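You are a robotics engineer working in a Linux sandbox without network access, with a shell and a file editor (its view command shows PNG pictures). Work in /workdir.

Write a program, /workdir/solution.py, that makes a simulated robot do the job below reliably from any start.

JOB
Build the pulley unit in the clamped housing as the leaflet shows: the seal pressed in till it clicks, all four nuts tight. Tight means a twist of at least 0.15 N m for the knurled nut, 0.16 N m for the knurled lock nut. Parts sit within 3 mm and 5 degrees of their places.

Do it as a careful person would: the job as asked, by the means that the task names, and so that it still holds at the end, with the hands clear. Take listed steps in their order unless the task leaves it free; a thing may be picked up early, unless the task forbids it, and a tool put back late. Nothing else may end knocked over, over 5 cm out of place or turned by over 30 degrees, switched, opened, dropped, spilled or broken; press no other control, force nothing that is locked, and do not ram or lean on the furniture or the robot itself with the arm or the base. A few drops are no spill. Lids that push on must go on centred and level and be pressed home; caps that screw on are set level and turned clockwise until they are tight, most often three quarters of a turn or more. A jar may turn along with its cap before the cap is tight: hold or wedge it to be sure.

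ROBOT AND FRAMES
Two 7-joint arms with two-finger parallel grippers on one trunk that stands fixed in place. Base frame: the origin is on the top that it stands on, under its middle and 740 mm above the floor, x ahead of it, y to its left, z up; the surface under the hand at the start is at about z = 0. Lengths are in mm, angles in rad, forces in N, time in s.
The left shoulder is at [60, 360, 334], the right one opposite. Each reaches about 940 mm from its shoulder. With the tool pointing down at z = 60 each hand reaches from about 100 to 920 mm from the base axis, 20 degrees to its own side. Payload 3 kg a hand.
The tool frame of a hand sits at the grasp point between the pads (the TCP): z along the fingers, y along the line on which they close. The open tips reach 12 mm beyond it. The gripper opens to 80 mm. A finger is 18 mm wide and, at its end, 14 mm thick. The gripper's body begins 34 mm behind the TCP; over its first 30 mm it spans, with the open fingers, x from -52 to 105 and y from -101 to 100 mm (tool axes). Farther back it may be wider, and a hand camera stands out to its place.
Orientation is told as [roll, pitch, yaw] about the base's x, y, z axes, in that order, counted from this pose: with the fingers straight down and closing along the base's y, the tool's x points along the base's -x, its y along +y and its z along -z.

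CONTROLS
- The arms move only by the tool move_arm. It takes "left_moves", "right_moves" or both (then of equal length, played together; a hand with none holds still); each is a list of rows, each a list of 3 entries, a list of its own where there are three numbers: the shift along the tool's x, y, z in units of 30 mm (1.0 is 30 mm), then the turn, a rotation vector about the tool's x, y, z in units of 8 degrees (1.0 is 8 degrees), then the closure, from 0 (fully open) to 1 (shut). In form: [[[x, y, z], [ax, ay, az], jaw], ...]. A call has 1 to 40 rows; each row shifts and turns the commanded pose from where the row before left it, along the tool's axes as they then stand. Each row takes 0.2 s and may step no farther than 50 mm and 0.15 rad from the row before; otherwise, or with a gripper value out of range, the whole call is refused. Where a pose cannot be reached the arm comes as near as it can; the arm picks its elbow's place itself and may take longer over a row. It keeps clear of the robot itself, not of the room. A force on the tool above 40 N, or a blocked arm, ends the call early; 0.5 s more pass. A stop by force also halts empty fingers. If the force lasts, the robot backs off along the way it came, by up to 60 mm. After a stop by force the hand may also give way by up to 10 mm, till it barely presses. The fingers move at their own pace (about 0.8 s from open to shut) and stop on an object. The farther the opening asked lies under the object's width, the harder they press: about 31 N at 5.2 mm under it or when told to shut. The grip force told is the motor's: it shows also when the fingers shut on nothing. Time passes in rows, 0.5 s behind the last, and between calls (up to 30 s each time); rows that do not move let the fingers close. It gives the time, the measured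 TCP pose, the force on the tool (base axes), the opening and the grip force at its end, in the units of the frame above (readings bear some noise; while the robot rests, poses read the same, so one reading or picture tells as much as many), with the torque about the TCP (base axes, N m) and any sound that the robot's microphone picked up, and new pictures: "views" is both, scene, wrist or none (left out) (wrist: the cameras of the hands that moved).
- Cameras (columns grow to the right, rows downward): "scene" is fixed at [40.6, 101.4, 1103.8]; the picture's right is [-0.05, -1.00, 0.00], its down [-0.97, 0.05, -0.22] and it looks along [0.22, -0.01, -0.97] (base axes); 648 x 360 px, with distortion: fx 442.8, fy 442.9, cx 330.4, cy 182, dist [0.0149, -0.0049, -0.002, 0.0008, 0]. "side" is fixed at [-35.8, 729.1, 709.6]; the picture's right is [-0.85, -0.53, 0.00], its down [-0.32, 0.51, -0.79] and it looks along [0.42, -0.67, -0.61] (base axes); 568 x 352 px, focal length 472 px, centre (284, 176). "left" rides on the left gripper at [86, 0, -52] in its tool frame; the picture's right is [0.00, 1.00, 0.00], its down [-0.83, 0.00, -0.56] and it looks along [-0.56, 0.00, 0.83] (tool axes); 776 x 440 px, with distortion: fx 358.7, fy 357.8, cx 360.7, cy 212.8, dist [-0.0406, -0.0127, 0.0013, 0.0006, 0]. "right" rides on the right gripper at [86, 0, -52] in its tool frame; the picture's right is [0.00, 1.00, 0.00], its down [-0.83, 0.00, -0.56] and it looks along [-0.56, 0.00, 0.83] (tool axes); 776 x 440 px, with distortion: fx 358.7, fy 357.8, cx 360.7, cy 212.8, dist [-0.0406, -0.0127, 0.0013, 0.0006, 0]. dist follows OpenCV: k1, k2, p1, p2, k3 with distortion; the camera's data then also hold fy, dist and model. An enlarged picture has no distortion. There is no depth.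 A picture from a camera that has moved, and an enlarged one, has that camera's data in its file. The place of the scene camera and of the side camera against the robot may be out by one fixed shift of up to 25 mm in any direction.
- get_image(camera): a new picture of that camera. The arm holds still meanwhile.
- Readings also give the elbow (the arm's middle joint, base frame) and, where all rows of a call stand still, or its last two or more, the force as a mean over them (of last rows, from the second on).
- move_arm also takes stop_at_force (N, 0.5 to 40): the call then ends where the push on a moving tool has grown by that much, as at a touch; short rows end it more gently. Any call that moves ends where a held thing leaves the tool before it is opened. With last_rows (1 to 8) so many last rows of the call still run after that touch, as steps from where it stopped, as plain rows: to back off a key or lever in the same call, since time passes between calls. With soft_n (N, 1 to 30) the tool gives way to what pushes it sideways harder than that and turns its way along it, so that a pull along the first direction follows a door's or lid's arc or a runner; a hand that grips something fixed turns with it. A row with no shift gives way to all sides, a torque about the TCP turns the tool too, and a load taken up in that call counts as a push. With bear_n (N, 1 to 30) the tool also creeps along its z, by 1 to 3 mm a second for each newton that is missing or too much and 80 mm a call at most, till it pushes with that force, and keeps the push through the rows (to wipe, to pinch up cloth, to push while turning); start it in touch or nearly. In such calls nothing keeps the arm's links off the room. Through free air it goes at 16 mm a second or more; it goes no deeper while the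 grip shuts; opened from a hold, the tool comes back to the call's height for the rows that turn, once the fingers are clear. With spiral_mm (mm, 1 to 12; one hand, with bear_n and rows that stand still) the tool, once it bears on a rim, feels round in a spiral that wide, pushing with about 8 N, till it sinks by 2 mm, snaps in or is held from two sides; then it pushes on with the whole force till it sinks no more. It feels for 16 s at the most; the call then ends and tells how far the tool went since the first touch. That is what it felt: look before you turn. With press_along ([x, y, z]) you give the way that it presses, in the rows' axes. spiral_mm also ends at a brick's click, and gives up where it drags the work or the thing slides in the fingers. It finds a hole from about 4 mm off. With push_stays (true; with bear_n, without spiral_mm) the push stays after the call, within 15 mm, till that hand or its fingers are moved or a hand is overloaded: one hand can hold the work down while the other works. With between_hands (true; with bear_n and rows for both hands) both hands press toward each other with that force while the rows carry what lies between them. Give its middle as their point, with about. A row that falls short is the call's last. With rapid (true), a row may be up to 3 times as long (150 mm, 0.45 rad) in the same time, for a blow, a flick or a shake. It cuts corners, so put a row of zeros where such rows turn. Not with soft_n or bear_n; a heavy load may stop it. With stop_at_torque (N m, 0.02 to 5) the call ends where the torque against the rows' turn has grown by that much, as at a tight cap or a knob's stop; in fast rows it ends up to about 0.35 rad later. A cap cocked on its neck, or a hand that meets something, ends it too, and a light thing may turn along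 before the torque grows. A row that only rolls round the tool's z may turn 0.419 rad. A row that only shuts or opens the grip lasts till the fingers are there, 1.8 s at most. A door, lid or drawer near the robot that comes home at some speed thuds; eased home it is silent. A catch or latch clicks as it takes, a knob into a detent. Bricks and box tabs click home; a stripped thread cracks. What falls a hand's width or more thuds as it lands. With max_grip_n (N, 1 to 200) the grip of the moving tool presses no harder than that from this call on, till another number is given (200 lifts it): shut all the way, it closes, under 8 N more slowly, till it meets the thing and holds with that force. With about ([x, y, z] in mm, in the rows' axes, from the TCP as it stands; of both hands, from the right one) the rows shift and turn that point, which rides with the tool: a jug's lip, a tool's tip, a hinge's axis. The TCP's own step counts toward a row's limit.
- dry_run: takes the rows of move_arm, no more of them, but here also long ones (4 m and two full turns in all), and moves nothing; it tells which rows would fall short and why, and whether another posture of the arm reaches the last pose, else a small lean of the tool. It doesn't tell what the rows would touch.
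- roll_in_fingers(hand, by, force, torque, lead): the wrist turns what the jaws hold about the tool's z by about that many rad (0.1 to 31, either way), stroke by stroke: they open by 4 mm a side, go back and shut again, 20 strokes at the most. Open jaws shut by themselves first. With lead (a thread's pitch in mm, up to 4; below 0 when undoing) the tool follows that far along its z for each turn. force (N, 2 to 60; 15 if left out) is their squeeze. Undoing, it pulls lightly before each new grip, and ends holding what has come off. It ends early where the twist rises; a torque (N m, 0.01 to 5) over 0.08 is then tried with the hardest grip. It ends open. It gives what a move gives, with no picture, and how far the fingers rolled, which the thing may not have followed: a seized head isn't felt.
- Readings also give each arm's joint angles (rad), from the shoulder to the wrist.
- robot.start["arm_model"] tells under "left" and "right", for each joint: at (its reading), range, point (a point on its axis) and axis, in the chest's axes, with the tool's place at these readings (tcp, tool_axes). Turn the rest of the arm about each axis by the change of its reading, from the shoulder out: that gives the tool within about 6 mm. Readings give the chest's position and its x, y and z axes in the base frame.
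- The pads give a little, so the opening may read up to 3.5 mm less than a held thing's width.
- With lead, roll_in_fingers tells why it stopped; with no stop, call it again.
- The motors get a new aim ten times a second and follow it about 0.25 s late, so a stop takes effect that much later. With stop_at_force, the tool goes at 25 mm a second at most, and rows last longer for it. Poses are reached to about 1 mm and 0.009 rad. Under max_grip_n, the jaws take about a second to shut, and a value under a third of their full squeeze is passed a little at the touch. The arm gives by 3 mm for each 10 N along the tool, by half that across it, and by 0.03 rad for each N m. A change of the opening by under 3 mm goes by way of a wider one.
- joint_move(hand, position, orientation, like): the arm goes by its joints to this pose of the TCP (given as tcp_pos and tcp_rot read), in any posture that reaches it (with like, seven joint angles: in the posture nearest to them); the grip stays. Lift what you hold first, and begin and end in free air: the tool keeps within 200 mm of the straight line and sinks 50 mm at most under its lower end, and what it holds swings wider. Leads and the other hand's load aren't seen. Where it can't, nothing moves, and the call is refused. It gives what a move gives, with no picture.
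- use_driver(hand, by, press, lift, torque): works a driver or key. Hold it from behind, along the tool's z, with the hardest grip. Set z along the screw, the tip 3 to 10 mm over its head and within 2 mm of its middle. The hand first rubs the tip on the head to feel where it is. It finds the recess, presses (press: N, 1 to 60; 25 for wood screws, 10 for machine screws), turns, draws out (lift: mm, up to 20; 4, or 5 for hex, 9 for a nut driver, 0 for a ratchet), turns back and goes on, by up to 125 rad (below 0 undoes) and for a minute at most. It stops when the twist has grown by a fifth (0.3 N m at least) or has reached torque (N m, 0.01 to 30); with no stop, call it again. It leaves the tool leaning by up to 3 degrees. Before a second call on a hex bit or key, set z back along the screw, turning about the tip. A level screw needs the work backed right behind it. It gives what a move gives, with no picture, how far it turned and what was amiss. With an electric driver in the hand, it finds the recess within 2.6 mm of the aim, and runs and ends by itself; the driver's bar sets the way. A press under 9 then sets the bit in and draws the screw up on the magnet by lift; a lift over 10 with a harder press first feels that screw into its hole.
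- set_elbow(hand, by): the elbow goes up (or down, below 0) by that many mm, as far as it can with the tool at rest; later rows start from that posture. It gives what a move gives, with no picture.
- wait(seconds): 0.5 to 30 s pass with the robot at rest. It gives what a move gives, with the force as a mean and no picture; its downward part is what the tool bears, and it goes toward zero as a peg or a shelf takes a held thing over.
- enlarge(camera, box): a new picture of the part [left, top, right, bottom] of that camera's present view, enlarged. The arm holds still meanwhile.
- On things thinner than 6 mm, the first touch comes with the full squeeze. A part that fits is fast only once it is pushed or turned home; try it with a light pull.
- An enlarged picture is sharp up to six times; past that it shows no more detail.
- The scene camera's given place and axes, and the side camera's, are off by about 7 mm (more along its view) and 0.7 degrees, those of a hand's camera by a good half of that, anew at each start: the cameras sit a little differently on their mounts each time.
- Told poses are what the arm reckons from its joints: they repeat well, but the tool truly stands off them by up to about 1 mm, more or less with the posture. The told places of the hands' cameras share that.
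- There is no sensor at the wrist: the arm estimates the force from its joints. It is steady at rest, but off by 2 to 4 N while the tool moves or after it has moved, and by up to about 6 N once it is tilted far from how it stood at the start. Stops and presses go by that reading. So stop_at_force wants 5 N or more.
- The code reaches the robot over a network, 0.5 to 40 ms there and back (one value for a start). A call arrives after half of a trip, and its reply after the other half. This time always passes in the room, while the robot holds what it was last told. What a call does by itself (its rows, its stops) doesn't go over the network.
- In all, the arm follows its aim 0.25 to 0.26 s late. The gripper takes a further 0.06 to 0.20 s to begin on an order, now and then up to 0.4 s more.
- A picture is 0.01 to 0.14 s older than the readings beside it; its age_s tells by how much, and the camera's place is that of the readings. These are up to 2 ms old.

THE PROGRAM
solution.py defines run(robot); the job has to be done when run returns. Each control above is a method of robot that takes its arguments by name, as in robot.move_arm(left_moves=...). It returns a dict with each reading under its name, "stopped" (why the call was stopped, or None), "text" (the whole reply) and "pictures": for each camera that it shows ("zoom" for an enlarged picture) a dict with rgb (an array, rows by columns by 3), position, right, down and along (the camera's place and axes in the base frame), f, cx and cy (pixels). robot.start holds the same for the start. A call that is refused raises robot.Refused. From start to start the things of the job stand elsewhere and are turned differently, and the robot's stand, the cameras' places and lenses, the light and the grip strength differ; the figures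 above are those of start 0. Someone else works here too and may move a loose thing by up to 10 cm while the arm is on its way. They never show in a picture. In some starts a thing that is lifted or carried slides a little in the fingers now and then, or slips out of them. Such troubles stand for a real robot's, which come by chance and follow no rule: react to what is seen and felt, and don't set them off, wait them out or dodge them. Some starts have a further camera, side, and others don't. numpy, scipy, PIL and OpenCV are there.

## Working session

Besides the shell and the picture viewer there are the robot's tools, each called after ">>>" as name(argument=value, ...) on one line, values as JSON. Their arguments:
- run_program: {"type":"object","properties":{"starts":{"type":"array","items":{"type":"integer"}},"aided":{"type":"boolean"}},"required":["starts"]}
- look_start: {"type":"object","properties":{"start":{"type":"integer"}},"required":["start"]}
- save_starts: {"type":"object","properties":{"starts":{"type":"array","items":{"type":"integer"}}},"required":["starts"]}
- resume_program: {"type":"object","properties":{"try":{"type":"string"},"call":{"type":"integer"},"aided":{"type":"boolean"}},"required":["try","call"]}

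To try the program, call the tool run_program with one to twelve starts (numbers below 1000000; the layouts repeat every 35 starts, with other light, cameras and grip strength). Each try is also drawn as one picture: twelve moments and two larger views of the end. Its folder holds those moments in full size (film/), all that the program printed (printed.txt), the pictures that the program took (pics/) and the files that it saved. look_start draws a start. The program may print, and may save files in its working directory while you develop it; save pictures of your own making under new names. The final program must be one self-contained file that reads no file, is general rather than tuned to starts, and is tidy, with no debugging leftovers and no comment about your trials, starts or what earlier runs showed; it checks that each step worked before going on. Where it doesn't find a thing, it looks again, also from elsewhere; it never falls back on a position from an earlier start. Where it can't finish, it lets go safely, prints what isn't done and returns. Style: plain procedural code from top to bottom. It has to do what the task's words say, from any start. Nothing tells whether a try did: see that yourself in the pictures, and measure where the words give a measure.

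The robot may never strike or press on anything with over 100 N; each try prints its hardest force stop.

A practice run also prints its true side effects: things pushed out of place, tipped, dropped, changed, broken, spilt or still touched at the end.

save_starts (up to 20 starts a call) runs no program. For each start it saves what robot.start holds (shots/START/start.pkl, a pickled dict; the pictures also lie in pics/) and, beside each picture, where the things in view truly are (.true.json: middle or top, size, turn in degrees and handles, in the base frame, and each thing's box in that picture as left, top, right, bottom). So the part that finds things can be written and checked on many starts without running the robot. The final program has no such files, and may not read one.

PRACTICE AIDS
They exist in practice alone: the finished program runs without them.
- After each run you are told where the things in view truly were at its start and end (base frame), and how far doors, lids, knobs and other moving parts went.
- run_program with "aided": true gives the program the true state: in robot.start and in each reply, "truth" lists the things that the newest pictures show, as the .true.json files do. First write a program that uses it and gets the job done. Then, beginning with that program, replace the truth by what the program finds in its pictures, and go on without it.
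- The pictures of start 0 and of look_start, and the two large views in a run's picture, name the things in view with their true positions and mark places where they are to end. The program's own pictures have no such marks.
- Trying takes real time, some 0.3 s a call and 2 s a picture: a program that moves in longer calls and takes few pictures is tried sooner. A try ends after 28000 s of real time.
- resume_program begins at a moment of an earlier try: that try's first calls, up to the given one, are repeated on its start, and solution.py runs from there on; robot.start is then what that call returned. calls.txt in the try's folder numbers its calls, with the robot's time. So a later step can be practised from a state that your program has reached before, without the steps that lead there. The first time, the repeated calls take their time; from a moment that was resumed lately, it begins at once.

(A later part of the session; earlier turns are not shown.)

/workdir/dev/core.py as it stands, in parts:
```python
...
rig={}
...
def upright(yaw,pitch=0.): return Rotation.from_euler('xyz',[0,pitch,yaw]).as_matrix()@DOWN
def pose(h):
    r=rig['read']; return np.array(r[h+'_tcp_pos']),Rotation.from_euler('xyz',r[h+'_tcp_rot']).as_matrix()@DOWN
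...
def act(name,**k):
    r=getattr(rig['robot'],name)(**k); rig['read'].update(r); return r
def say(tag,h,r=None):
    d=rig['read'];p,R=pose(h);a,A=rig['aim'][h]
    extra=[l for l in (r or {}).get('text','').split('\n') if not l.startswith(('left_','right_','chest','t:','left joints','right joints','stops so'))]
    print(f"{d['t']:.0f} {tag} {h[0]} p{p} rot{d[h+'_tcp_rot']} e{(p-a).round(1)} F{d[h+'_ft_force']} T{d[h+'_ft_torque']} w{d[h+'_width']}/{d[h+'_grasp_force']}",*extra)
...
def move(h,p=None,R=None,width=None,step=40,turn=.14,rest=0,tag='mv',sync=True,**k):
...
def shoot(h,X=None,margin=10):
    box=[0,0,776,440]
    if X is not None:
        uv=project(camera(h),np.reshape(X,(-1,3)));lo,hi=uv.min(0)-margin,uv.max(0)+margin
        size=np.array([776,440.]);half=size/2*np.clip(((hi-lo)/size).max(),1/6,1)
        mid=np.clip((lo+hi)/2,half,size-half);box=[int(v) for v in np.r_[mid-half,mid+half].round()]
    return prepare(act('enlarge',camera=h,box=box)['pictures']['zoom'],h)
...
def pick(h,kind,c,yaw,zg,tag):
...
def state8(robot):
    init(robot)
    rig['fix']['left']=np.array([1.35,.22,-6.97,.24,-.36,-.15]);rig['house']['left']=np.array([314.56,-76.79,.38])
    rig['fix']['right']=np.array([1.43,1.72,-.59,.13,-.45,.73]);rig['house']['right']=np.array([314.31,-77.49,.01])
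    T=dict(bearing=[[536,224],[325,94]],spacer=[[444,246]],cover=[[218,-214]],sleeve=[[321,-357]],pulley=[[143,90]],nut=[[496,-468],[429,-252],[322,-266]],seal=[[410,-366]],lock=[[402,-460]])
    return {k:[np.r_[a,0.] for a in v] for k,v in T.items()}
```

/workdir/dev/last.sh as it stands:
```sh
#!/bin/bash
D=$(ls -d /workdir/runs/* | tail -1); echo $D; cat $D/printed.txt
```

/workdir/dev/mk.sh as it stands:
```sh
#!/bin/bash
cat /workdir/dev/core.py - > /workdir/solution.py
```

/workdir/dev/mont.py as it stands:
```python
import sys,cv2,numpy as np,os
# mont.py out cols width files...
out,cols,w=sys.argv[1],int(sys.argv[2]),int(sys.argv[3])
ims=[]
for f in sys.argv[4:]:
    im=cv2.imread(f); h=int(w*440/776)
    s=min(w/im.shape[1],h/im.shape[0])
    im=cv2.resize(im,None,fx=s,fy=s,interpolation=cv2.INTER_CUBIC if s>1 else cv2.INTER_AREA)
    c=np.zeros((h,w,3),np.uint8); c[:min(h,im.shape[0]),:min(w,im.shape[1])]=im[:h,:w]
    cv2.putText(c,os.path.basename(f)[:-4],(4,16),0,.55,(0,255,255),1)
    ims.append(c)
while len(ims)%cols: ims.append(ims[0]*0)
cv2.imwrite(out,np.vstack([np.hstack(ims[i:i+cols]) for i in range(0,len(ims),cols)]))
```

View /workdir/runs/012_start8/film.png

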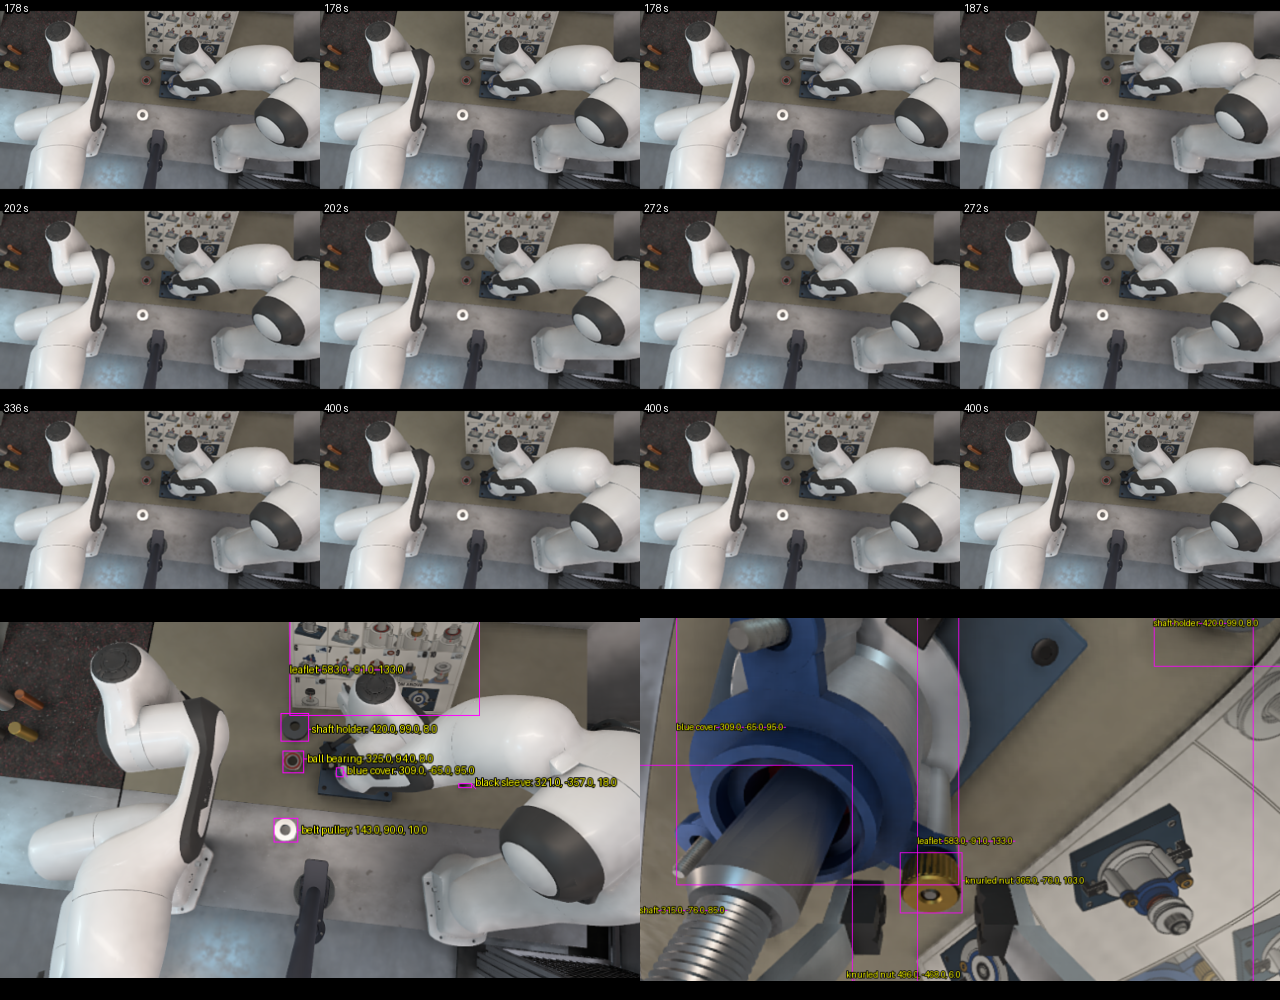

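```bash
cd /workdir; dev/mk.sh <<'E'
def run(robot):
    T=state8(robot);h='right';H=rig['house'][h];S=np.array([364.2,-76.8,0])
    move(h,width=27); move(h,S+[0,0,118],upright(.75),rest=2);move(h,S+[0,0,116],upright(.75),rest=2)
    for i in range(34):
        z=116-min(i*.2,4)
        move(h,width=0,tag='shut')
        r=move(h,S+[0,0,z-.3],R=upright(-.75),sync=False,rest=2,tag='turn%d'%i);t=r[h+'_ft_torque'][2]
        r=move(h,width=27,tag='open');print('   twist',i,round(t-r[h+'_ft_torque'][2],2))
        if i%4==0 or i>22: shoot(h,S+[[14,14,95],[-14,-14,115]],2)
        move(h,R=upright(.75),tag='back')
    shoot(h)
E
```

```text
(no output)
```

>>> resume_program(try="010_start8", call=145)

```text
start 8: the program ran to its end; ended at 395 s after 159 calls; force stops 0; side effects: none; picture: runs/013_start8/film.png
truly, at the start (base frame, mm): shaft middle [280.0, 221.0, 73.0], turned -74.0 degrees; ball bearing middle [536.0, 224.0, 8.0], turned 85.0 degrees; ball bearing middle [325.0, 94.0, 8.0], turned 14.0 degrees; brass spacer middle [444.0, 246.0, 8.0], turned 104.0 degrees; blue cover middle [218.0, -214.0, 12.0], turned -27.0 degrees; black sleeve middle [321.0, -357.0, 18.0], turned -118.0 degrees; belt pulley middle [143.0, 90.0, 10.0], turned 113.0 degrees; knurled nut middle [496.0, -468.0, 6.0], turned -42.0 degrees; knurled nut middle [429.0, -252.0, 6.0], turned 65.0 degrees; knurled nut middle [322.0, -266.0, 6.0], turned -109.0 degrees; shaft seal middle [410.0, -366.0, 5.0], turned 26.0 degrees; knurled lock nut middle [402.0, -460.0, 7.0], turned -3.0 degrees; leaflet middle [583.0, -91.0, 133.0], turned -87.0 degrees; shaft holder middle [420.0, 99.0, 8.0], turned -90.0 degrees
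truly, at the end (base frame, mm): shaft middle [315.0, -76.0, 85.0], turned -90.0 degrees; ball bearing middle [325.0, 94.0, 8.0], turned 14.0 degrees; blue cover middle [309.0, -65.0, 95.0], turned 30.0 degrees; black sleeve middle [321.0, -357.0, 18.0], turned -118.0 degrees; belt pulley middle [143.0, 90.0, 10.0], turned 113.0 degrees; knurled nut middle [365.0, -76.0, 101.0], turned 40.0 degrees; shaft seal middle [410.0, -366.0, 5.0], turned 26.0 degrees; knurled lock nut middle [402.0, -460.0, 7.0], turned -3.0 degrees; leaflet middle [583.0, -91.0, 133.0], turned -87.0 degrees; shaft holder middle [420.0, 99.0, 8.0], turned -90.0 degrees
 -0.2  5.3] F[1.1, -1.1, -0.1] T[0.11, 0.17, 0.13] w18.6/33.7
372 turn29 r p[364.5 -76.8 116.6] rot[0.0, 0.0, -0.738] e[0.3 0.  4.9] F[-0.3, 1.9, -0.9] T[0.34, 0.04, 0.13] w18.7/34.4
373 open r p[363.5 -77.1 116.3] rot[0.0, 0.0, -0.738] e[-0.7 -0.3  4.6] F[0.2, -1.0, -1.0] T[0.33, 0.17, 0.22] w26.7/0.0
   twist 29 -0.09
374 back r p[364.1 -76.8 116.9] rot[0.003, 0.0, 0.775] e[-0.1  0.   5.2] F[0.5, -0.5, -1.4] T[0.04, 0.0, 0.13] w26.7/0.1
375 shut r p[364.2 -77.  116.9] rot[0.004, 0.0, 0.764] e[ 0.  -0.2  5.2] F[0.2, -1.4, -0.7] T[-0.02, -0.1, 0.17] w18.6/34.7
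377 turn30 r p[364.4 -76.8 116.5] rot[0.004, 0.002, -0.742] e[0.2 0.  4.8] F[-0.2, 2.2, -1.1] T[0.22, -0.04, 0.1] w18.7/34.4
378 open r p[363.5 -77.2 116.4] rot[0.003, 0.001, -0.735] e[-0.7 -0.4  4.7] F[0.4, -0.1, -2.2] T[0.27, 0.25, 0.12] w26.7/0.0
   twist 30 -0.02
380 back r p[364.3 -77.4 116.1] rot[0.003, -0.002, 0.768] e[ 0.1 -0.6  4.4] F[0.6, -1.7, -0.4] T[0.29, 0.24, 0.1] w26.7/0.0
381 shut r p[364.1 -77.2 117.1] rot[0.003, -0.002, 0.766] e[-0.1 -0.4  5.4] F[-1.0, -0.6, 1.8] T[0.25, 0.06, 0.07] w18.6/33.6
382 turn31 r p[364.7 -77.  116.9] rot[0.002, -0.003, -0.733] e[ 0.5 -0.2  5.2] F[3.3, 0.7, -1.3] T[0.24, 0.1, 0.21] w18.7/34.2
383 open r p[363.8 -77.3 116.8] rot[-0.002, 0.0, -0.737] e[-0.4 -0.5  5.1] F[0.0, 0.0, -1.3] T[0.15, 0.06, 0.23] w26.7/0.1
   twist 31 -0.02
385 back r p[364.2 -77.1 116.4] rot[0.003, 0.0, 0.772] e[ 0.  -0.3  4.7] F[-0.9, -1.0, -0.4] T[0.19, 0.03, 0.24] w26.7/0.0
386 shut r p[364.1 -77.  116.4] rot[0.003, 0.0, 0.77] e[-0.1 -0.2  4.7] F[-1.4, -0.2, -0.3] T[0.1, -0.12, 0.31] w18.6/33.6
388 turn32 r p[365.  -77.2 116.5] rot[0.003, 0.0, -0.738] e[ 0.8 -0.4  4.8] F[2.9, 0.6, -0.3] T[0.26, 0.02, 0.25] w18.6/34.2
388 open r p[363.7 -77.3 116.4] rot[0.003, 0.0, -0.738] e[-0.5 -0.5  4.7] F[0.6, -1.1, -1.0] T[0.29, 0.08, 0.21] w27.5/0.1
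   twist 32 0.04
390 back r p[364.2 -76.9 116.1] rot[0.003, 0.003, 0.775] e[ 0.  -0.1  4.4] F[-0.4, -0.9, -1.0] T[0.22, 0.02, 0.1] w27.5/0.0
391 shut r p[364.2 -77.  117.1] rot[0.002, 0.003, 0.765] e[ 0.  -0.2  5.4] F[0.0, -1.2, 1.0] T[0.2, 0.03, 0.17] w18.6/34.0
392 turn33 r p[364.5 -76.9 116.7] rot[0.005, 0.002, -0.739] e[ 0.3 -0.1  5. ] F[2.2, 1.9, -0.3] T[0.26, 0.04, 0.29] w18.6/33.7
393 open r p[363.4 -77.1 116.7] rot[0.005, 0.002, -0.74] e[-0.8 -0.3  5. ] F[-0.9, -0.7, -1.1] T[0.25, 0.0, 0.18] w27.5/0.1
   twist 33 0.11
395 back r p[364.1 -76.8 116.2] rot[0.005, 0.003, 0.77] e[-0.1  0.   4.5] F[1.1, -1.1, -1.4] T[0.18, 0.2, 0.3] w27.5/0.0
```

```bash
cd /workdir; dev/last.sh | cut -c1-230 | grep -e turn -e twist | paste - - | cut -c1-200; R=$(ls -d runs/* | tail -1); python dev/mont.py tmp/m.png 5 390 $R/pics/*zoom.png
```

```text
187 turn0 r p[363.8 -76.4 116.3] rot[0.0, -0.002, -0.759] e[-0.4  0.4  0.6] F[-1.4, 2.7, -0.8] T[0.16, 0.01, 0.09] w17.9/33.9	   twist 0 -0.05
193 turn1 r p[363.6 -76.3 116.7] rot[0.004, 0.003, -0.754] e[-0.6  0.5  1.2] F[-0.3, 3.3, -0.6] T[0.29, 0.02, 0.02] w17.9/33.8	   twist 1 -0.01
200 turn2 r p[364.  -76.7 116.8] rot[0.002, 0.0, -0.758] e[-0.2  0.1  1.5] F[0.1, 1.6, -0.7] T[0.26, 0.08, 0.14] w17.9/34.7	   twist 2 0.04
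207 turn3 r p[364.3 -76.7 116. ] rot[0.002, 0.0, -0.749] e[0.1 0.1 0.9] F[0.1, -0.7, -0.2] T[0.18, 0.16, 0.06] w17.9/33.7	   twist 3 -0.09
214 turn4 r p[363.7 -76.5 116.4] rot[0.0, -0.002, -0.751] e[-0.5  0.3  1.5] F[0.6, 2.2, -1.0] T[0.15, 0.28, 0.25] w17.9/33.9	   twist 4 0.01
220 turn5 r p[364.1 -76.7 115.9] rot[0.002, -0.001, -0.749] e[-0.1  0.1  1.2] F[1.9, 3.2, 0.1] T[0.38, 0.35, 0.18] w17.9/34.8	   twist 5 0.01
227 turn6 r p[363.8 -76.4 115.9] rot[0.0, -0.001, -0.749] e[-0.4  0.4  1.4] F[-0.6, 3.6, -0.1] T[0.17, -0.14, 0.3] w17.9/34.1	   twist 6 -0.01
235 turn7 r p[363.8 -76.1 116.8] rot[0.003, 0.002, -0.747] e[-0.4  0.7  2.5] F[0.6, 2.4, -1.1] T[0.43, 0.21, 0.18] w17.6/33.7	   twist 7 -0.13
241 turn8 r p[364.3 -76.6 116.3] rot[0.001, 0.0, -0.743] e[0.1 0.2 2.2] F[0.1, -1.8, -1.6] T[0.27, 0.09, 0.16] w17.6/33.9	   twist 8 -0.03
248 turn9 r p[364.2 -76.5 116.7] rot[0.004, 0.002, -0.749] e[0.  0.3 2.8] F[0.0, 3.0, -0.9] T[0.12, 0.24, 0.29] w17.6/34.0	   twist 9 0.06
254 turn10 r p[364.4 -76.7 116.5] rot[0.004, 0.0, -0.743] e[0.2 0.1 2.8] F[0.4, -0.9, -0.2] T[0.25, 0.0, 0.01] w17.6/34.1	   twist 10 0.02
261 turn11 r p[364.2 -76.5 116.7] rot[0.004, -0.001, -0.743] e[0.  0.3 3.2] F[0.0, 2.5, -1.2] T[0.26, 0.09, 0.09] w17.6/33.9	   twist 11 -0.06
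268 turn12 r p[364.1 -76.6 116. ] rot[0.003, 0.0, -0.747] e[-0.1  0.2  2.7] F[-0.5, 2.5, -0.8] T[0.17, -0.08, 0.12] w17.6/33.8	   twist 12 -0.11
275 turn13 r p[364.3 -76.7 115.8] rot[0.002, 0.0, -0.744] e[0.1 0.1 2.7] F[1.8, 3.0, -3.3] T[0.33, 0.05, 0.21] w17.6/33.9	   twist 13 -0.13
283 turn14 r p[363.9 -76.5 116. ] rot[0.002, 0.002, -0.744] e[-0.3  0.3  3.1] F[1.2, 3.3, -0.7] T[0.02, 0.26, 0.26] w17.6/34.1	   twist 14 0.08
289 turn15 r p[364.6 -76.7 116.2] rot[0.0, 0.0, -0.742] e[0.4 0.1 3.5] F[-0.2, -0.9, -1.0] T[0.09, 0.08, 0.25] w17.4/34.2	   twist 15 -0.04
296 turn16 r p[364.4 -76.5 116. ] rot[0.0, 0.002, -0.742] e[0.2 0.3 3.5] F[0.7, 2.7, -0.3] T[0.26, -0.02, 0.13] w17.4/34.1	   twist 16 0.03
303 turn17 r p[364.  -76.6 116.9] rot[0.002, 0.002, -0.742] e[-0.2  0.2  4.6] F[-0.8, 2.1, -0.8] T[0.35, -0.06, 0.19] w17.6/34.1	   twist 17 -0.11
310 turn18 r p[364.4 -76.8 115.8] rot[0.0, -0.002, -0.733] e[0.2 0.  3.7] F[0.7, -0.4, -0.6] T[0.16, 0.03, 0.05] w17.4/34.3	   twist 18 0.01
317 turn19 r p[364.  -76.7 116.3] rot[0.002, 0.002, -0.74] e[-0.2  0.1  4.4] F[-0.1, 2.2, -0.3] T[0.21, 0.03, 0.18] w17.4/33.8	   twist 19 0.04
324 turn20 r p[364.3 -76.4 116. ] rot[0.0, 0.003, -0.74] e[0.1 0.4 4.3] F[0.2, 1.9, -1.5] T[0.39, 0.2, 0.29] w17.4/33.5	   twist 20 -0.02
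329 turn21 r p[364.2 -76.6 116.3] rot[0.002, 0.002, -0.736] e[0.  0.2 4.6] F[0.5, -1.5, -1.7] T[0.27, 0.0, 0.26] w17.4/34.2	   twist 21 -0.03
334 turn22 r p[363.7 -76.4 115.9] rot[0.003, 0.0, -0.738] e[-0.5  0.4  4.2] F[0.7, 2.1, -1.8] T[0.31, 0.02, 0.17] w17.6/34.2	   twist 22 -0.01
341 turn23 r p[364.4 -76.7 115.9] rot[-0.002, 0.0, -0.736] e[0.2 0.1 4.2] F[0.4, -0.6, -2.8] T[0.28, 0.16, 0.14] w17.4/34.1	   twist 23 -0.03
346 turn24 r p[364.6 -77.3 116.9] rot[0.002, 0.0, -0.738] e[ 0.4 -0.5  5.2] F[3.7, -1.1, -0.8] T[0.24, 0.24, 0.2] w18.7/33.5	   twist 24 -0.02
351 turn25 r p[364.6 -77.2 116.8] rot[-0.002, 0.003, -0.737] e[ 0.4 -0.4  5.1] F[2.0, 0.9, -0.6] T[0.09, 0.22, 0.18] w18.7/34.0	   twist 25 0.0
356 turn26 r p[364.5 -77.1 117. ] rot[0.003, 0.004, -0.738] e[ 0.3 -0.3  5.3] F[1.2, 1.2, -0.5] T[0.24, -0.04, 0.34] w18.7/34.1	   twist 26 -0.01
361 turn27 r p[364.4 -76.7 117.1] rot[0.0, -0.001, -0.737] e[0.2 0.1 5.4] F[2.6, -0.4, -0.6] T[0.31, 0.11, 0.19] w18.7/34.1	   twist 27 0.09
367 turn28 r p[364.7 -76.9 116.9] rot[0.0, -0.002, -0.737] e[ 0.5 -0.1  5.2] F[3.6, 0.0, 0.9] T[0.14, 0.01, 0.18] w18.7/33.6	   twist 28 -0.01
372 turn29 r p[364.5 -76.8 116.6] rot[0.0, 0.0, -0.738] e[0.3 0.  4.9] F[-0.3, 1.9, -0.9] T[0.34, 0.04, 0.13] w18.7/34.4	   twist 29 -0.09
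377 turn30 r p[364.4 -76.8 116.5] rot[0.004, 0.002, -0.742] e[0.2 0.  4.8] F[-0.2, 2.2, -1.1] T[0.22, -0.04, 0.1] w18.7/34.4	   twist 30 -0.02
382 turn31 r p[364.7 -77.  116.9] rot[0.002, -0.003, -0.733] e[ 0.5 -0.2  5.2] F[3.3, 0.7, -1.3] T[0.24, 0.1, 0.21] w18.7/34.2	   twist 31 -0.02
388 turn32 r p[365.  -77.2 116.5] rot[0.003, 0.0, -0.738] e[ 0.8 -0.4  4.8] F[2.9, 0.6, -0.3] T[0.26, 0.02, 0.25] w18.6/34.2	   twist 32 0.04
392 turn33 r p[364.5 -76.9 116.7] rot[0.005, 0.002, -0.739] e[ 0.3 -0.1  5. ] F[2.2, 1.9, -0.3] T[0.26, 0.04, 0.29] w18.6/33.7	   twist 33 0.11
```

View /workdir/tmp/m.png

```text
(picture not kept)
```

```bash
cd /workdir; tail -3 runs/013_start8/calls.txt; dev/mk.sh <<'E'
def tq(h,n=8):
    T=np.array([act('wait',seconds=.5)[h+'_ft_torque'] for _ in range(n)]);return T[:,2].mean().round(3),T[:,2].std().round(3)
def run(robot):
    T=state8(robot);h='right';H=rig['house'][h];S=np.array([364.2,-76.8,0])
    move(h,width=27); move(h,S+[0,0,112],upright(.6),rest=2)
    print('free',tq(h))
    for y in(.5,.4,.3): move(h,R=upright(y));print('   free',tq(h,5))
    move(h,S+[0,0,111],upright(.6),rest=2)
    move(h,width=0,tag='shut');print('shut',tq(h))
    for y in(.58,.55,.5,.4,.3,.1,-.2): move(h,R=upright(y));print('   held',tq(h,5))
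    move(h,width=27,tag='open');print('open',tq(h))
    move(h,S+[0,0,111],upright(.6),rest=2)
    for t in(.2,.3):
        r=act('roll_in_fingers',hand=h,by=1.,force=30,torque=t,lead=1.);say('roll',h,r)
        move(h,S+[0,0,111],upright(.6),rest=2)
    move(h,R=upright(-.75),rest=2);shoot(h,S+[[14,14,95],[-14,-14,115]],2)
E
```

```text
302 393.4 s enlarge
303 394.8 s move_arm
304 394.8 s enlarge
```

>>> resume_program(try="013_start8", call=304)

```text
start 8: the program ran to its end; ended at 517 s after 98 calls; force stops 0; side effects: none; picture: runs/014_start8/film.png
truly, at the start (base frame, mm): shaft middle [280.0, 221.0, 73.0], turned -74.0 degrees; ball bearing middle [536.0, 224.0, 8.0], turned 85.0 degrees; ball bearing middle [325.0, 94.0, 8.0], turned 14.0 degrees; brass spacer middle [444.0, 246.0, 8.0], turned 104.0 degrees; blue cover middle [218.0, -214.0, 12.0], turned -27.0 degrees; black sleeve middle [321.0, -357.0, 18.0], turned -118.0 degrees; belt pulley middle [143.0, 90.0, 10.0], turned 113.0 degrees; knurled nut middle [496.0, -468.0, 6.0], turned -42.0 degrees; knurled nut middle [429.0, -252.0, 6.0], turned 65.0 degrees; knurled nut middle [322.0, -266.0, 6.0], turned -109.0 degrees; shaft seal middle [410.0, -366.0, 5.0], turned 26.0 degrees; knurled lock nut middle [402.0, -460.0, 7.0], turned -3.0 degrees; leaflet middle [583.0, -91.0, 133.0], turned -87.0 degrees; shaft holder middle [420.0, 99.0, 8.0], turned -90.0 degrees
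truly, at the end (base frame, mm): shaft middle [315.0, -76.0, 85.0], turned -90.0 degrees; ball bearing middle [325.0, 94.0, 8.0], turned 14.0 degrees; blue cover middle [309.0, -65.0, 95.0], turned 30.0 degrees; black sleeve middle [321.0, -357.0, 18.0], turned -118.0 degrees; belt pulley middle [143.0, 90.0, 10.0], turned 113.0 degrees; knurled nut middle [365.0, -76.0, 101.0], turned 41.0 degrees; shaft seal middle [410.0, -366.0, 5.0], turned 26.0 degrees; shaft holder middle [420.0, 99.0, 8.0], turned -90.0 degrees; leaflet middle [583.0, -91.0, 133.0], turned -87.0 degrees
64.  -77.1 111.4] rot[0.0, -0.002, 0.602] e[-0.2 -0.3  0.4] F[0.8, -1.6, -0.4] T[0.36, 0.13, 0.22] w27.5/0.0
425 shut r p[364.1 -77.2 111.4] rot[0.0, -0.002, 0.602] e[-0.1 -0.4  0.4] F[0.8, -1.2, -0.3] T[0.23, 0.03, 0.15] w18.9/34.2
shut (np.float64(0.076), np.float64(0.062))
434 mv r p[364.1 -77.1 111.4] rot[0.0, -0.002, 0.585] e[-0.1 -0.3  0.4] F[0.7, -1.2, -1.1] T[0.24, 0.13, 0.16] w18.9/34.2
   held (np.float64(0.008), np.float64(0.029))
440 mv r p[364.1 -77.1 111.4] rot[0.0, -0.002, 0.553] e[-0.1 -0.3  0.4] F[1.3, -0.9, -1.9] T[0.25, 0.14, 0.11] w18.9/34.5
   held (np.float64(0.074), np.float64(0.051))
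446 mv r p[364.  -77.1 111.4] rot[0.0, -0.002, 0.501] e[-0.2 -0.3  0.4] F[0.8, 0.0, -0.9] T[0.19, 0.28, 0.18] w18.6/33.9
   held (np.float64(0.224), np.float64(0.035))
452 mv r p[364.  -77.1 111.3] rot[-0.002, -0.002, 0.4] e[-0.2 -0.3  0.3] F[-0.4, -0.3, -1.0] T[0.04, -0.12, 0.12] w18.1/34.1
   held (np.float64(0.102), np.float64(0.044))
458 mv r p[364.  -77.  111.3] rot[-0.002, -0.003, 0.309] e[-0.2 -0.2  0.3] F[2.2, -1.2, 0.9] T[0.28, 0.18, 0.47] w17.9/34.1
   held (np.float64(0.26), np.float64(0.067))
463 mv r p[363.9 -76.9 111.3] rot[-0.001, -0.004, 0.11] e[-0.3 -0.1  0.3] F[0.3, -0.3, -1.1] T[0.2, 0.11, 0.22] w18.9/33.7
   held (np.float64(0.1), np.float64(0.036))
469 mv r p[363.9 -76.7 111.3] rot[-0.002, -0.005, -0.204] e[-0.3  0.1  0.3] F[-1.0, -0.9, -0.6] T[0.06, -0.03, 0.04] w18.9/34.4
   held (np.float64(-0.01), np.float64(0.041))
475 open r p[363.9 -76.8 111.2] rot[-0.002, -0.005, -0.202] e[-0.3  0.   0.2] F[-0.6, -1.4, -0.8] T[0.14, 0.15, 0.13] w26.9/0.0
open (np.float64(0.148), np.float64(0.014))
486 mv r p[364.1 -76.7 110.9] rot[0.009, 0.004, 0.604] e[-0.1  0.1 -0.1] F[-0.1, -0.6, -0.3] T[0.2, -0.01, 0.23] w26.9/0.0
498 roll r p[364.2 -76.9 110.9] rot[0.002, 0.0, 0.3] e[ 0.  -0.1 -0.1] F[0.1, -0.7, -0.8] T[0.29, 0.08, 0.06] w31.0/0.0 fingers rolled: 0.192 strokes: 2 stopped: the twist at the wrist rose to the torque asked for
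499 mv r p[364.3 -76.9 110.8] rot[0.002, 0.002, 0.598] e[ 0.1 -0.1 -0.2] F[-0.1, -0.5, -1.9] T[0.34, 0.11, 0.18] w27.0/0.1
513 roll r p[364.2 -76.7 110.5] rot[-0.002, -0.004, -0.536] e[ 0.   0.1 -0.5] F[-0.3, -1.9, 0.5] T[0.31, 0.06, 0.15] w30.1/0.1 fingers rolled: 0.995 strokes: 2
516 mv r p[364.2 -76.6 111.3] rot[0.002, 0.002, 0.598] e[0.  0.2 0.3] F[-0.5, 0.1, -2.4] T[0.06, 0.02, 0.2] w27.0/0.1
517 mv r p[364.2 -76.7 111.4] rot[-0.004, 0.002, -0.752] e[0.  0.1 0.4] F[-0.6, -1.1, -0.8] T[0.15, 0.15, 0.18] w27.0/0.0
```

```bash
cd /workdir; dev/last.sh | cut -c1-330
```

```text
/workdir/runs/014_start8
396 mv r p[363.9 -76.8 116.1] rot[0.005, 0.003, 0.763] e[-0.1  0.   0. ] F[1.3, -1.1, -1.4] T[0.19, 0.15, 0.24] w27.5/0.1
397 mv r p[364.7 -77.1 112.4] rot[-0.002, -0.004, 0.604] e[ 0.5 -0.3  0.4] F[0.1, -1.1, -0.8] T[0.27, 0.07, 0.12] w27.5/0.1
free (np.float64(0.119), np.float64(0.013))
406 mv r p[364.7 -77.1 112.3] rot[-0.002, -0.003, 0.499] e[ 0.5 -0.3  0.3] F[0.5, -0.2, -0.8] T[0.33, 0.06, 0.18] w27.5/0.0
   free (np.float64(0.182), np.float64(0.012))
412 mv r p[364.7 -77.1 112.3] rot[-0.002, -0.004, 0.398] e[ 0.5 -0.3  0.3] F[0.2, -1.1, -0.5] T[0.19, 0.1, 0.23] w27.5/0.0
   free (np.float64(0.252), np.float64(0.012))
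418 mv r p[364.7 -77.2 112.2] rot[-0.002, -0.003, 0.3] e[ 0.5 -0.4  0.2] F[-0.7, -0.6, -0.4] T[0.2, 0.03, 0.12] w27.5/0.1
   free (np.float64(0.146), np.float64(0.01))
424 mv r p[364.  -77.1 111.4] rot[0.0, -0.002, 0.602] e[-0.2 -0.3  0.4] F[0.8, -1.6, -0.4] T[0.36, 0.13, 0.22] w27.5/0.0
425 shut r p[364.1 -77.2 111.4] rot[0.0, -0.002, 0.602] e[-0.1 -0.4  0.4] F[0.8, -1.2, -0.3] T[0.23, 0.03, 0.15] w18.9/34.2
shut (np.float64(0.076), np.float64(0.062))
434 mv r p[364.1 -77.1 111.4] rot[0.0, -0.002, 0.585] e[-0.1 -0.3  0.4] F[0.7, -1.2, -1.1] T[0.24, 0.13, 0.16] w18.9/34.2
   held (np.float64(0.008), np.float64(0.029))
440 mv r p[364.1 -77.1 111.4] rot[0.0, -0.002, 0.553] e[-0.1 -0.3  0.4] F[1.3, -0.9, -1.9] T[0.25, 0.14, 0.11] w18.9/34.5
   held (np.float64(0.074), np.float64(0.051))
446 mv r p[364.  -77.1 111.4] rot[0.0, -0.002, 0.501] e[-0.2 -0.3  0.4] F[0.8, 0.0, -0.9] T[0.19, 0.28, 0.18] w18.6/33.9
   held (np.float64(0.224), np.float64(0.035))
452 mv r p[364.  -77.1 111.3] rot[-0.002, -0.002, 0.4] e[-0.2 -0.3  0.3] F[-0.4, -0.3, -1.0] T[0.04, -0.12, 0.12] w18.1/34.1
   held (np.float64(0.102), np.float64(0.044))
458 mv r p[364.  -77.  111.3] rot[-0.002, -0.003, 0.309] e[-0.2 -0.2  0.3] F[2.2, -1.2, 0.9] T[0.28, 0.18, 0.47] w17.9/34.1
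   held (np.float64(0.26), np.float64(0.067))
463 mv r p[363.9 -76.9 111.3] rot[-0.001, -0.004, 0.11] e[-0.3 -0.1  0.3] F[0.3, -0.3, -1.1] T[0.2, 0.11, 0.22] w18.9/33.7
   held (np.float64(0.1), np.float64(0.036))
469 mv r p[363.9 -76.7 111.3] rot[-0.002, -0.005, -0.204] e[-0.3  0.1  0.3] F[-1.0, -0.9, -0.6] T[0.06, -0.03, 0.04] w18.9/34.4
   held (np.float64(-0.01), np.float64(0.041))
475 open r p[363.9 -76.8 111.2] rot[-0.002, -0.005, -0.202] e[-0.3  0.   0.2] F[-0.6, -1.4, -0.8] T[0.14, 0.15, 0.13] w26.9/0.0
open (np.float64(0.148), np.float64(0.014))
486 mv r p[364.1 -76.7 110.9] rot[0.009, 0.004, 0.604] e[-0.1  0.1 -0.1] F[-0.1, -0.6, -0.3] T[0.2, -0.01, 0.23] w26.9/0.0
498 roll r p[364.2 -76.9 110.9] rot[0.002, 0.0, 0.3] e[ 0.  -0.1 -0.1] F[0.1, -0.7, -0.8] T[0.29, 0.08, 0.06] w31.0/0.0 fingers rolled: 0.192 strokes: 2 stopped: the twist at the wrist rose to the torque asked for
499 mv r p[364.3 -76.9 110.8] rot[0.002, 0.002, 0.598] e[ 0.1 -0.1 -0.2] F[-0.1, -0.5, -1.9] T[0.34, 0.11, 0.18] w27.0/0.1
513 roll r p[364.2 -76.7 110.5] rot[-0.002, -0.004, -0.536] e[ 0.   0.1 -0.5] F[-0.3, -1.9, 0.5] T[0.31, 0.06, 0.15] w30.1/0.1 fingers rolled: 0.995 strokes: 2
516 mv r p[364.2 -76.6 111.3] rot[0.002, 0.002, 0.598] e[0.  0.2 0.3] F[-0.5, 0.1, -2.4] T[0.06, 0.02, 0.2] w27.0/0.1
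517 mv r p[364.2 -76.7 111.4] rot[-0.004, 0.002, -0.752] e[0.  0.1 0.4] F[-0.6, -1.1, -0.8] T[0.15, 0.15, 0.18] w27.0/0.0
```

```bash
cd /workdir; dev/mk.sh <<'E'
def run(robot):
    T=state8(robot);h='right';H=rig['house'][h]
    move(h,pose(h)[0]+[0,0,90])
    move(h,H+[0,0,200],upright(0),width=50);move(h,H+[0,0,130],step=15);move(h,H+[0,0,110],step=1,stop_at_force=8,tag='palm')
    move(h,H+[0,0,200])
    o,a=pick(h,'seal',T['seal'][0],0.,16,'seal')
    move(h,(H-o)*[1,1,0]+[0,0,230],upright(0)); move(h,H-o+[0,0,165],rest=1)
    move(h,H-o+[0,0,140],step=10,rest=1); move(h,H-o+[0,0,118],step=5,rest=1); shoot(h)
    move(h,H*[1,1,0]-o*[1,1,0]+[0,0,120],step=1,stop_at_force=8,tag='down'); shoot(h,H+[[30,30,100],[-30,-30,120]])
    move(h,width=52,rest=3,tag='open'); shoot(h,H+[[30,30,100],[-30,-30,120]])
    move(h,H+[0,0,200],rest=2); shoot(h,H+[[40,40,100],[-40,-40,120]])
    R=upright(np.pi,.78);e=R@[-9,0,12]
    move(h,R=upright(np.pi/2));move(h,H-e+[0,0,190],R,width=33,rest=1); shoot(h,H+[[40,40,100],[-40,-40,120]])
    move(h,H-e+[0,0,150],R,step=10,rest=1);move(h,H-e+[0,0,122],R,step=5,rest=1); shoot(h);act('get_image',camera='scene')
    for z in range(120,98,-2):
        r=move(h,H-e+[0,0,z],R,step=1,rest=2,sync=False,tag='press%d'%z);print('    edge',(pose(h)[0]+e-H).round(1))
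        if r['stopped']: break
    shoot(h)
    move(h,H-e+[0,0,190],R,step=10,rest=1); shoot(h,H+[[40,40,100],[-40,-40,120]])
    move(h,H+[0,0,200],upright(np.pi),width=80,rest=2); shoot(h,H+[[40,40,100],[-40,-40,120]])
E
```

```text
(no output)
```

>>> resume_program(try="013_start8", call=304)

```text
start 8: the program ran to its end; ended at 456 s after 50 calls; force stops 0; side effects: none; picture: runs/015_start8/film.png
truly, at the start (base frame, mm): shaft middle [280.0, 221.0, 73.0], turned -74.0 degrees; ball bearing middle [536.0, 224.0, 8.0], turned 85.0 degrees; ball bearing middle [325.0, 94.0, 8.0], turned 14.0 degrees; brass spacer middle [444.0, 246.0, 8.0], turned 104.0 degrees; blue cover middle [218.0, -214.0, 12.0], turned -27.0 degrees; black sleeve middle [321.0, -357.0, 18.0], turned -118.0 degrees; belt pulley middle [143.0, 90.0, 10.0], turned 113.0 degrees; knurled nut middle [496.0, -468.0, 6.0], turned -42.0 degrees; knurled nut middle [429.0, -252.0, 6.0], turned 65.0 degrees; knurled nut middle [322.0, -266.0, 6.0], turned -109.0 degrees; shaft seal middle [410.0, -366.0, 5.0], turned 26.0 degrees; knurled lock nut middle [402.0, -460.0, 7.0], turned -3.0 degrees; leaflet middle [583.0, -91.0, 133.0], turned -87.0 degrees; shaft holder middle [420.0, 99.0, 8.0], turned -90.0 degrees
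truly, at the end (base frame, mm): shaft middle [315.0, -76.0, 85.0], turned -90.0 degrees; ball bearing middle [325.0, 94.0, 8.0], turned 14.0 degrees; blue cover middle [309.0, -65.0, 95.0], turned 30.0 degrees; black sleeve middle [321.0, -357.0, 18.0], turned -118.0 degrees; belt pulley middle [143.0, 90.0, 10.0], turned 113.0 degrees; knurled nut middle [496.0, -468.0, 6.0], turned -42.0 degrees; knurled nut middle [365.0, -76.0, 101.0], turned 40.0 degrees; knurled nut middle [322.0, -266.0, 6.0], turned -109.0 degrees; shaft seal middle [315.0, -76.0, 105.0], turned 28.0 degrees; knurled lock nut middle [402.0, -460.0, 7.0], turned -3.0 degrees; shaft holder middle [420.0, 99.0, 8.0], turned -90.0 degrees; leaflet middle [583.0, -91.0, 133.0], turned -87.0 degrees
4] F[0.5, -1.9, 0.0] T[0.32, 0.09, 0.02] w51.7/0.1
433 mv r p[313.  -78.  205.5] rot[0.002, 0.778, -3.14] e[ 0.7 -0.5  0.6] F[0.2, 0.0, -0.1] T[0.22, -0.25, -0.21] w32.6/0.0
435 mv r p[312.1 -77.  164.7] rot[-0.002, 0.787, 3.14] e[-0.2  0.5 -0.2] F[0.0, -0.7, 0.6] T[0.38, -0.21, -0.24] w32.6/0.1
437 mv r p[312.6 -77.6 136.2] rot[-0.002, 0.778, 3.138] e[ 0.3 -0.1 -0.7] F[0.6, -0.3, 2.1] T[0.19, 0.05, -0.11] w32.6/0.0
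438 press120 r p[312.5 -77.8 135.1] rot[-0.002, 0.778, 3.138] e[ 0.2 -0.3  0.2] F[0.9, -0.2, 2.2] T[0.2, 0.02, -0.18] w32.6/0.1
    edge [  0.2  -0.3 120.2]
440 press118 r p[312.6 -77.9 133.2] rot[-0.002, 0.778, 3.138] e[ 0.3 -0.4  0.3] F[0.6, -0.4, 2.1] T[0.26, -0.09, -0.17] w32.6/0.2
    edge [  0.3  -0.4 118.3]
441 press116 r p[312.4 -77.9 130.9] rot[-0.002, 0.778, 3.138] e[ 0.1 -0.4  0. ] F[0.4, -0.2, 0.8] T[0.26, -0.1, -0.2] w32.6/0.0
    edge [ 1.00e-01 -4.00e-01  1.16e+02]
442 press114 r p[312.5 -77.9 128.8] rot[-0.002, 0.778, 3.138] e[ 0.2 -0.4 -0.1] F[-0.5, -1.2, 1.2] T[0.38, -0.15, -0.13] w32.6/0.0
    edge [  0.2  -0.4 113.9]
444 press112 r p[312.4 -77.9 127.1] rot[-0.002, 0.778, 3.138] e[ 0.1 -0.4  0.2] F[-0.1, -0.7, 2.0] T[0.31, -0.04, -0.07] w32.6/0.1
    edge [ 1.000e-01 -4.000e-01  1.122e+02]
445 press110 r p[312.4 -77.6 125.7] rot[-0.002, 0.78, 3.138] e[ 0.1 -0.1  0.8] F[0.1, -0.4, 4.1] T[0.22, -0.08, -0.06] w32.6/0.0
    edge [ 1.000e-01 -1.000e-01  1.108e+02]
446 press108 r p[312.3 -78.  124.7] rot[-0.002, 0.78, 3.138] e[ 0.  -0.5  1.8] F[0.7, -0.9, 6.9] T[0.2, -0.08, -0.11] w32.6/0.4 heard: snap
    edge [  0.   -0.5 109.8]
448 press106 r p[312.3 -78.  124.6] rot[-0.005, 0.784, 3.136] e[ 0.  -0.5  3.7] F[-0.9, -2.7, 15.1] T[0.22, -0.14, -0.07] w32.6/0.2
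    edge [  0.   -0.5 109.7]
449 press104 r p[312.3 -78.  124.5] rot[-0.007, 0.785, 3.135] e[ 0.  -0.5  5.6] F[-1.5, -4.7, 21.8] T[0.25, -0.17, -0.11] w32.6/0.1
    edge [  0.   -0.5 109.6]
450 press102 r p[312.2 -78.  124.5] rot[-0.007, 0.787, 3.135] e[-0.1 -0.5  7.6] F[-1.7, -5.2, 25.5] T[0.25, -0.15, -0.11] w32.6/0.1
    edge [-1.000e-01 -5.000e-01  1.096e+02]
452 press100 r p[312.2 -78.  124.4] rot[-0.009, 0.789, 3.133] e[-0.1 -0.5  9.5] F[-2.1, -6.5, 31.6] T[0.21, -0.23, -0.09] w32.6/0.0
    edge [-1.000e-01 -5.000e-01  1.095e+02]
454 mv r p[312.2 -77.  195.1] rot[0.0, 0.77, 3.14] e[-0.1  0.5 -9.8] F[-0.5, -1.3, 0.3] T[0.27, -0.04, -0.09] w32.6/0.0
456 mv r p[315.2 -77.3 199.8] rot[0.009, -0.002, -3.136] e[ 0.9  0.2 -0.2] F[0.6, -0.9, -0.2] T[0.32, 0.14, 0.01] w79.8/0.1
```

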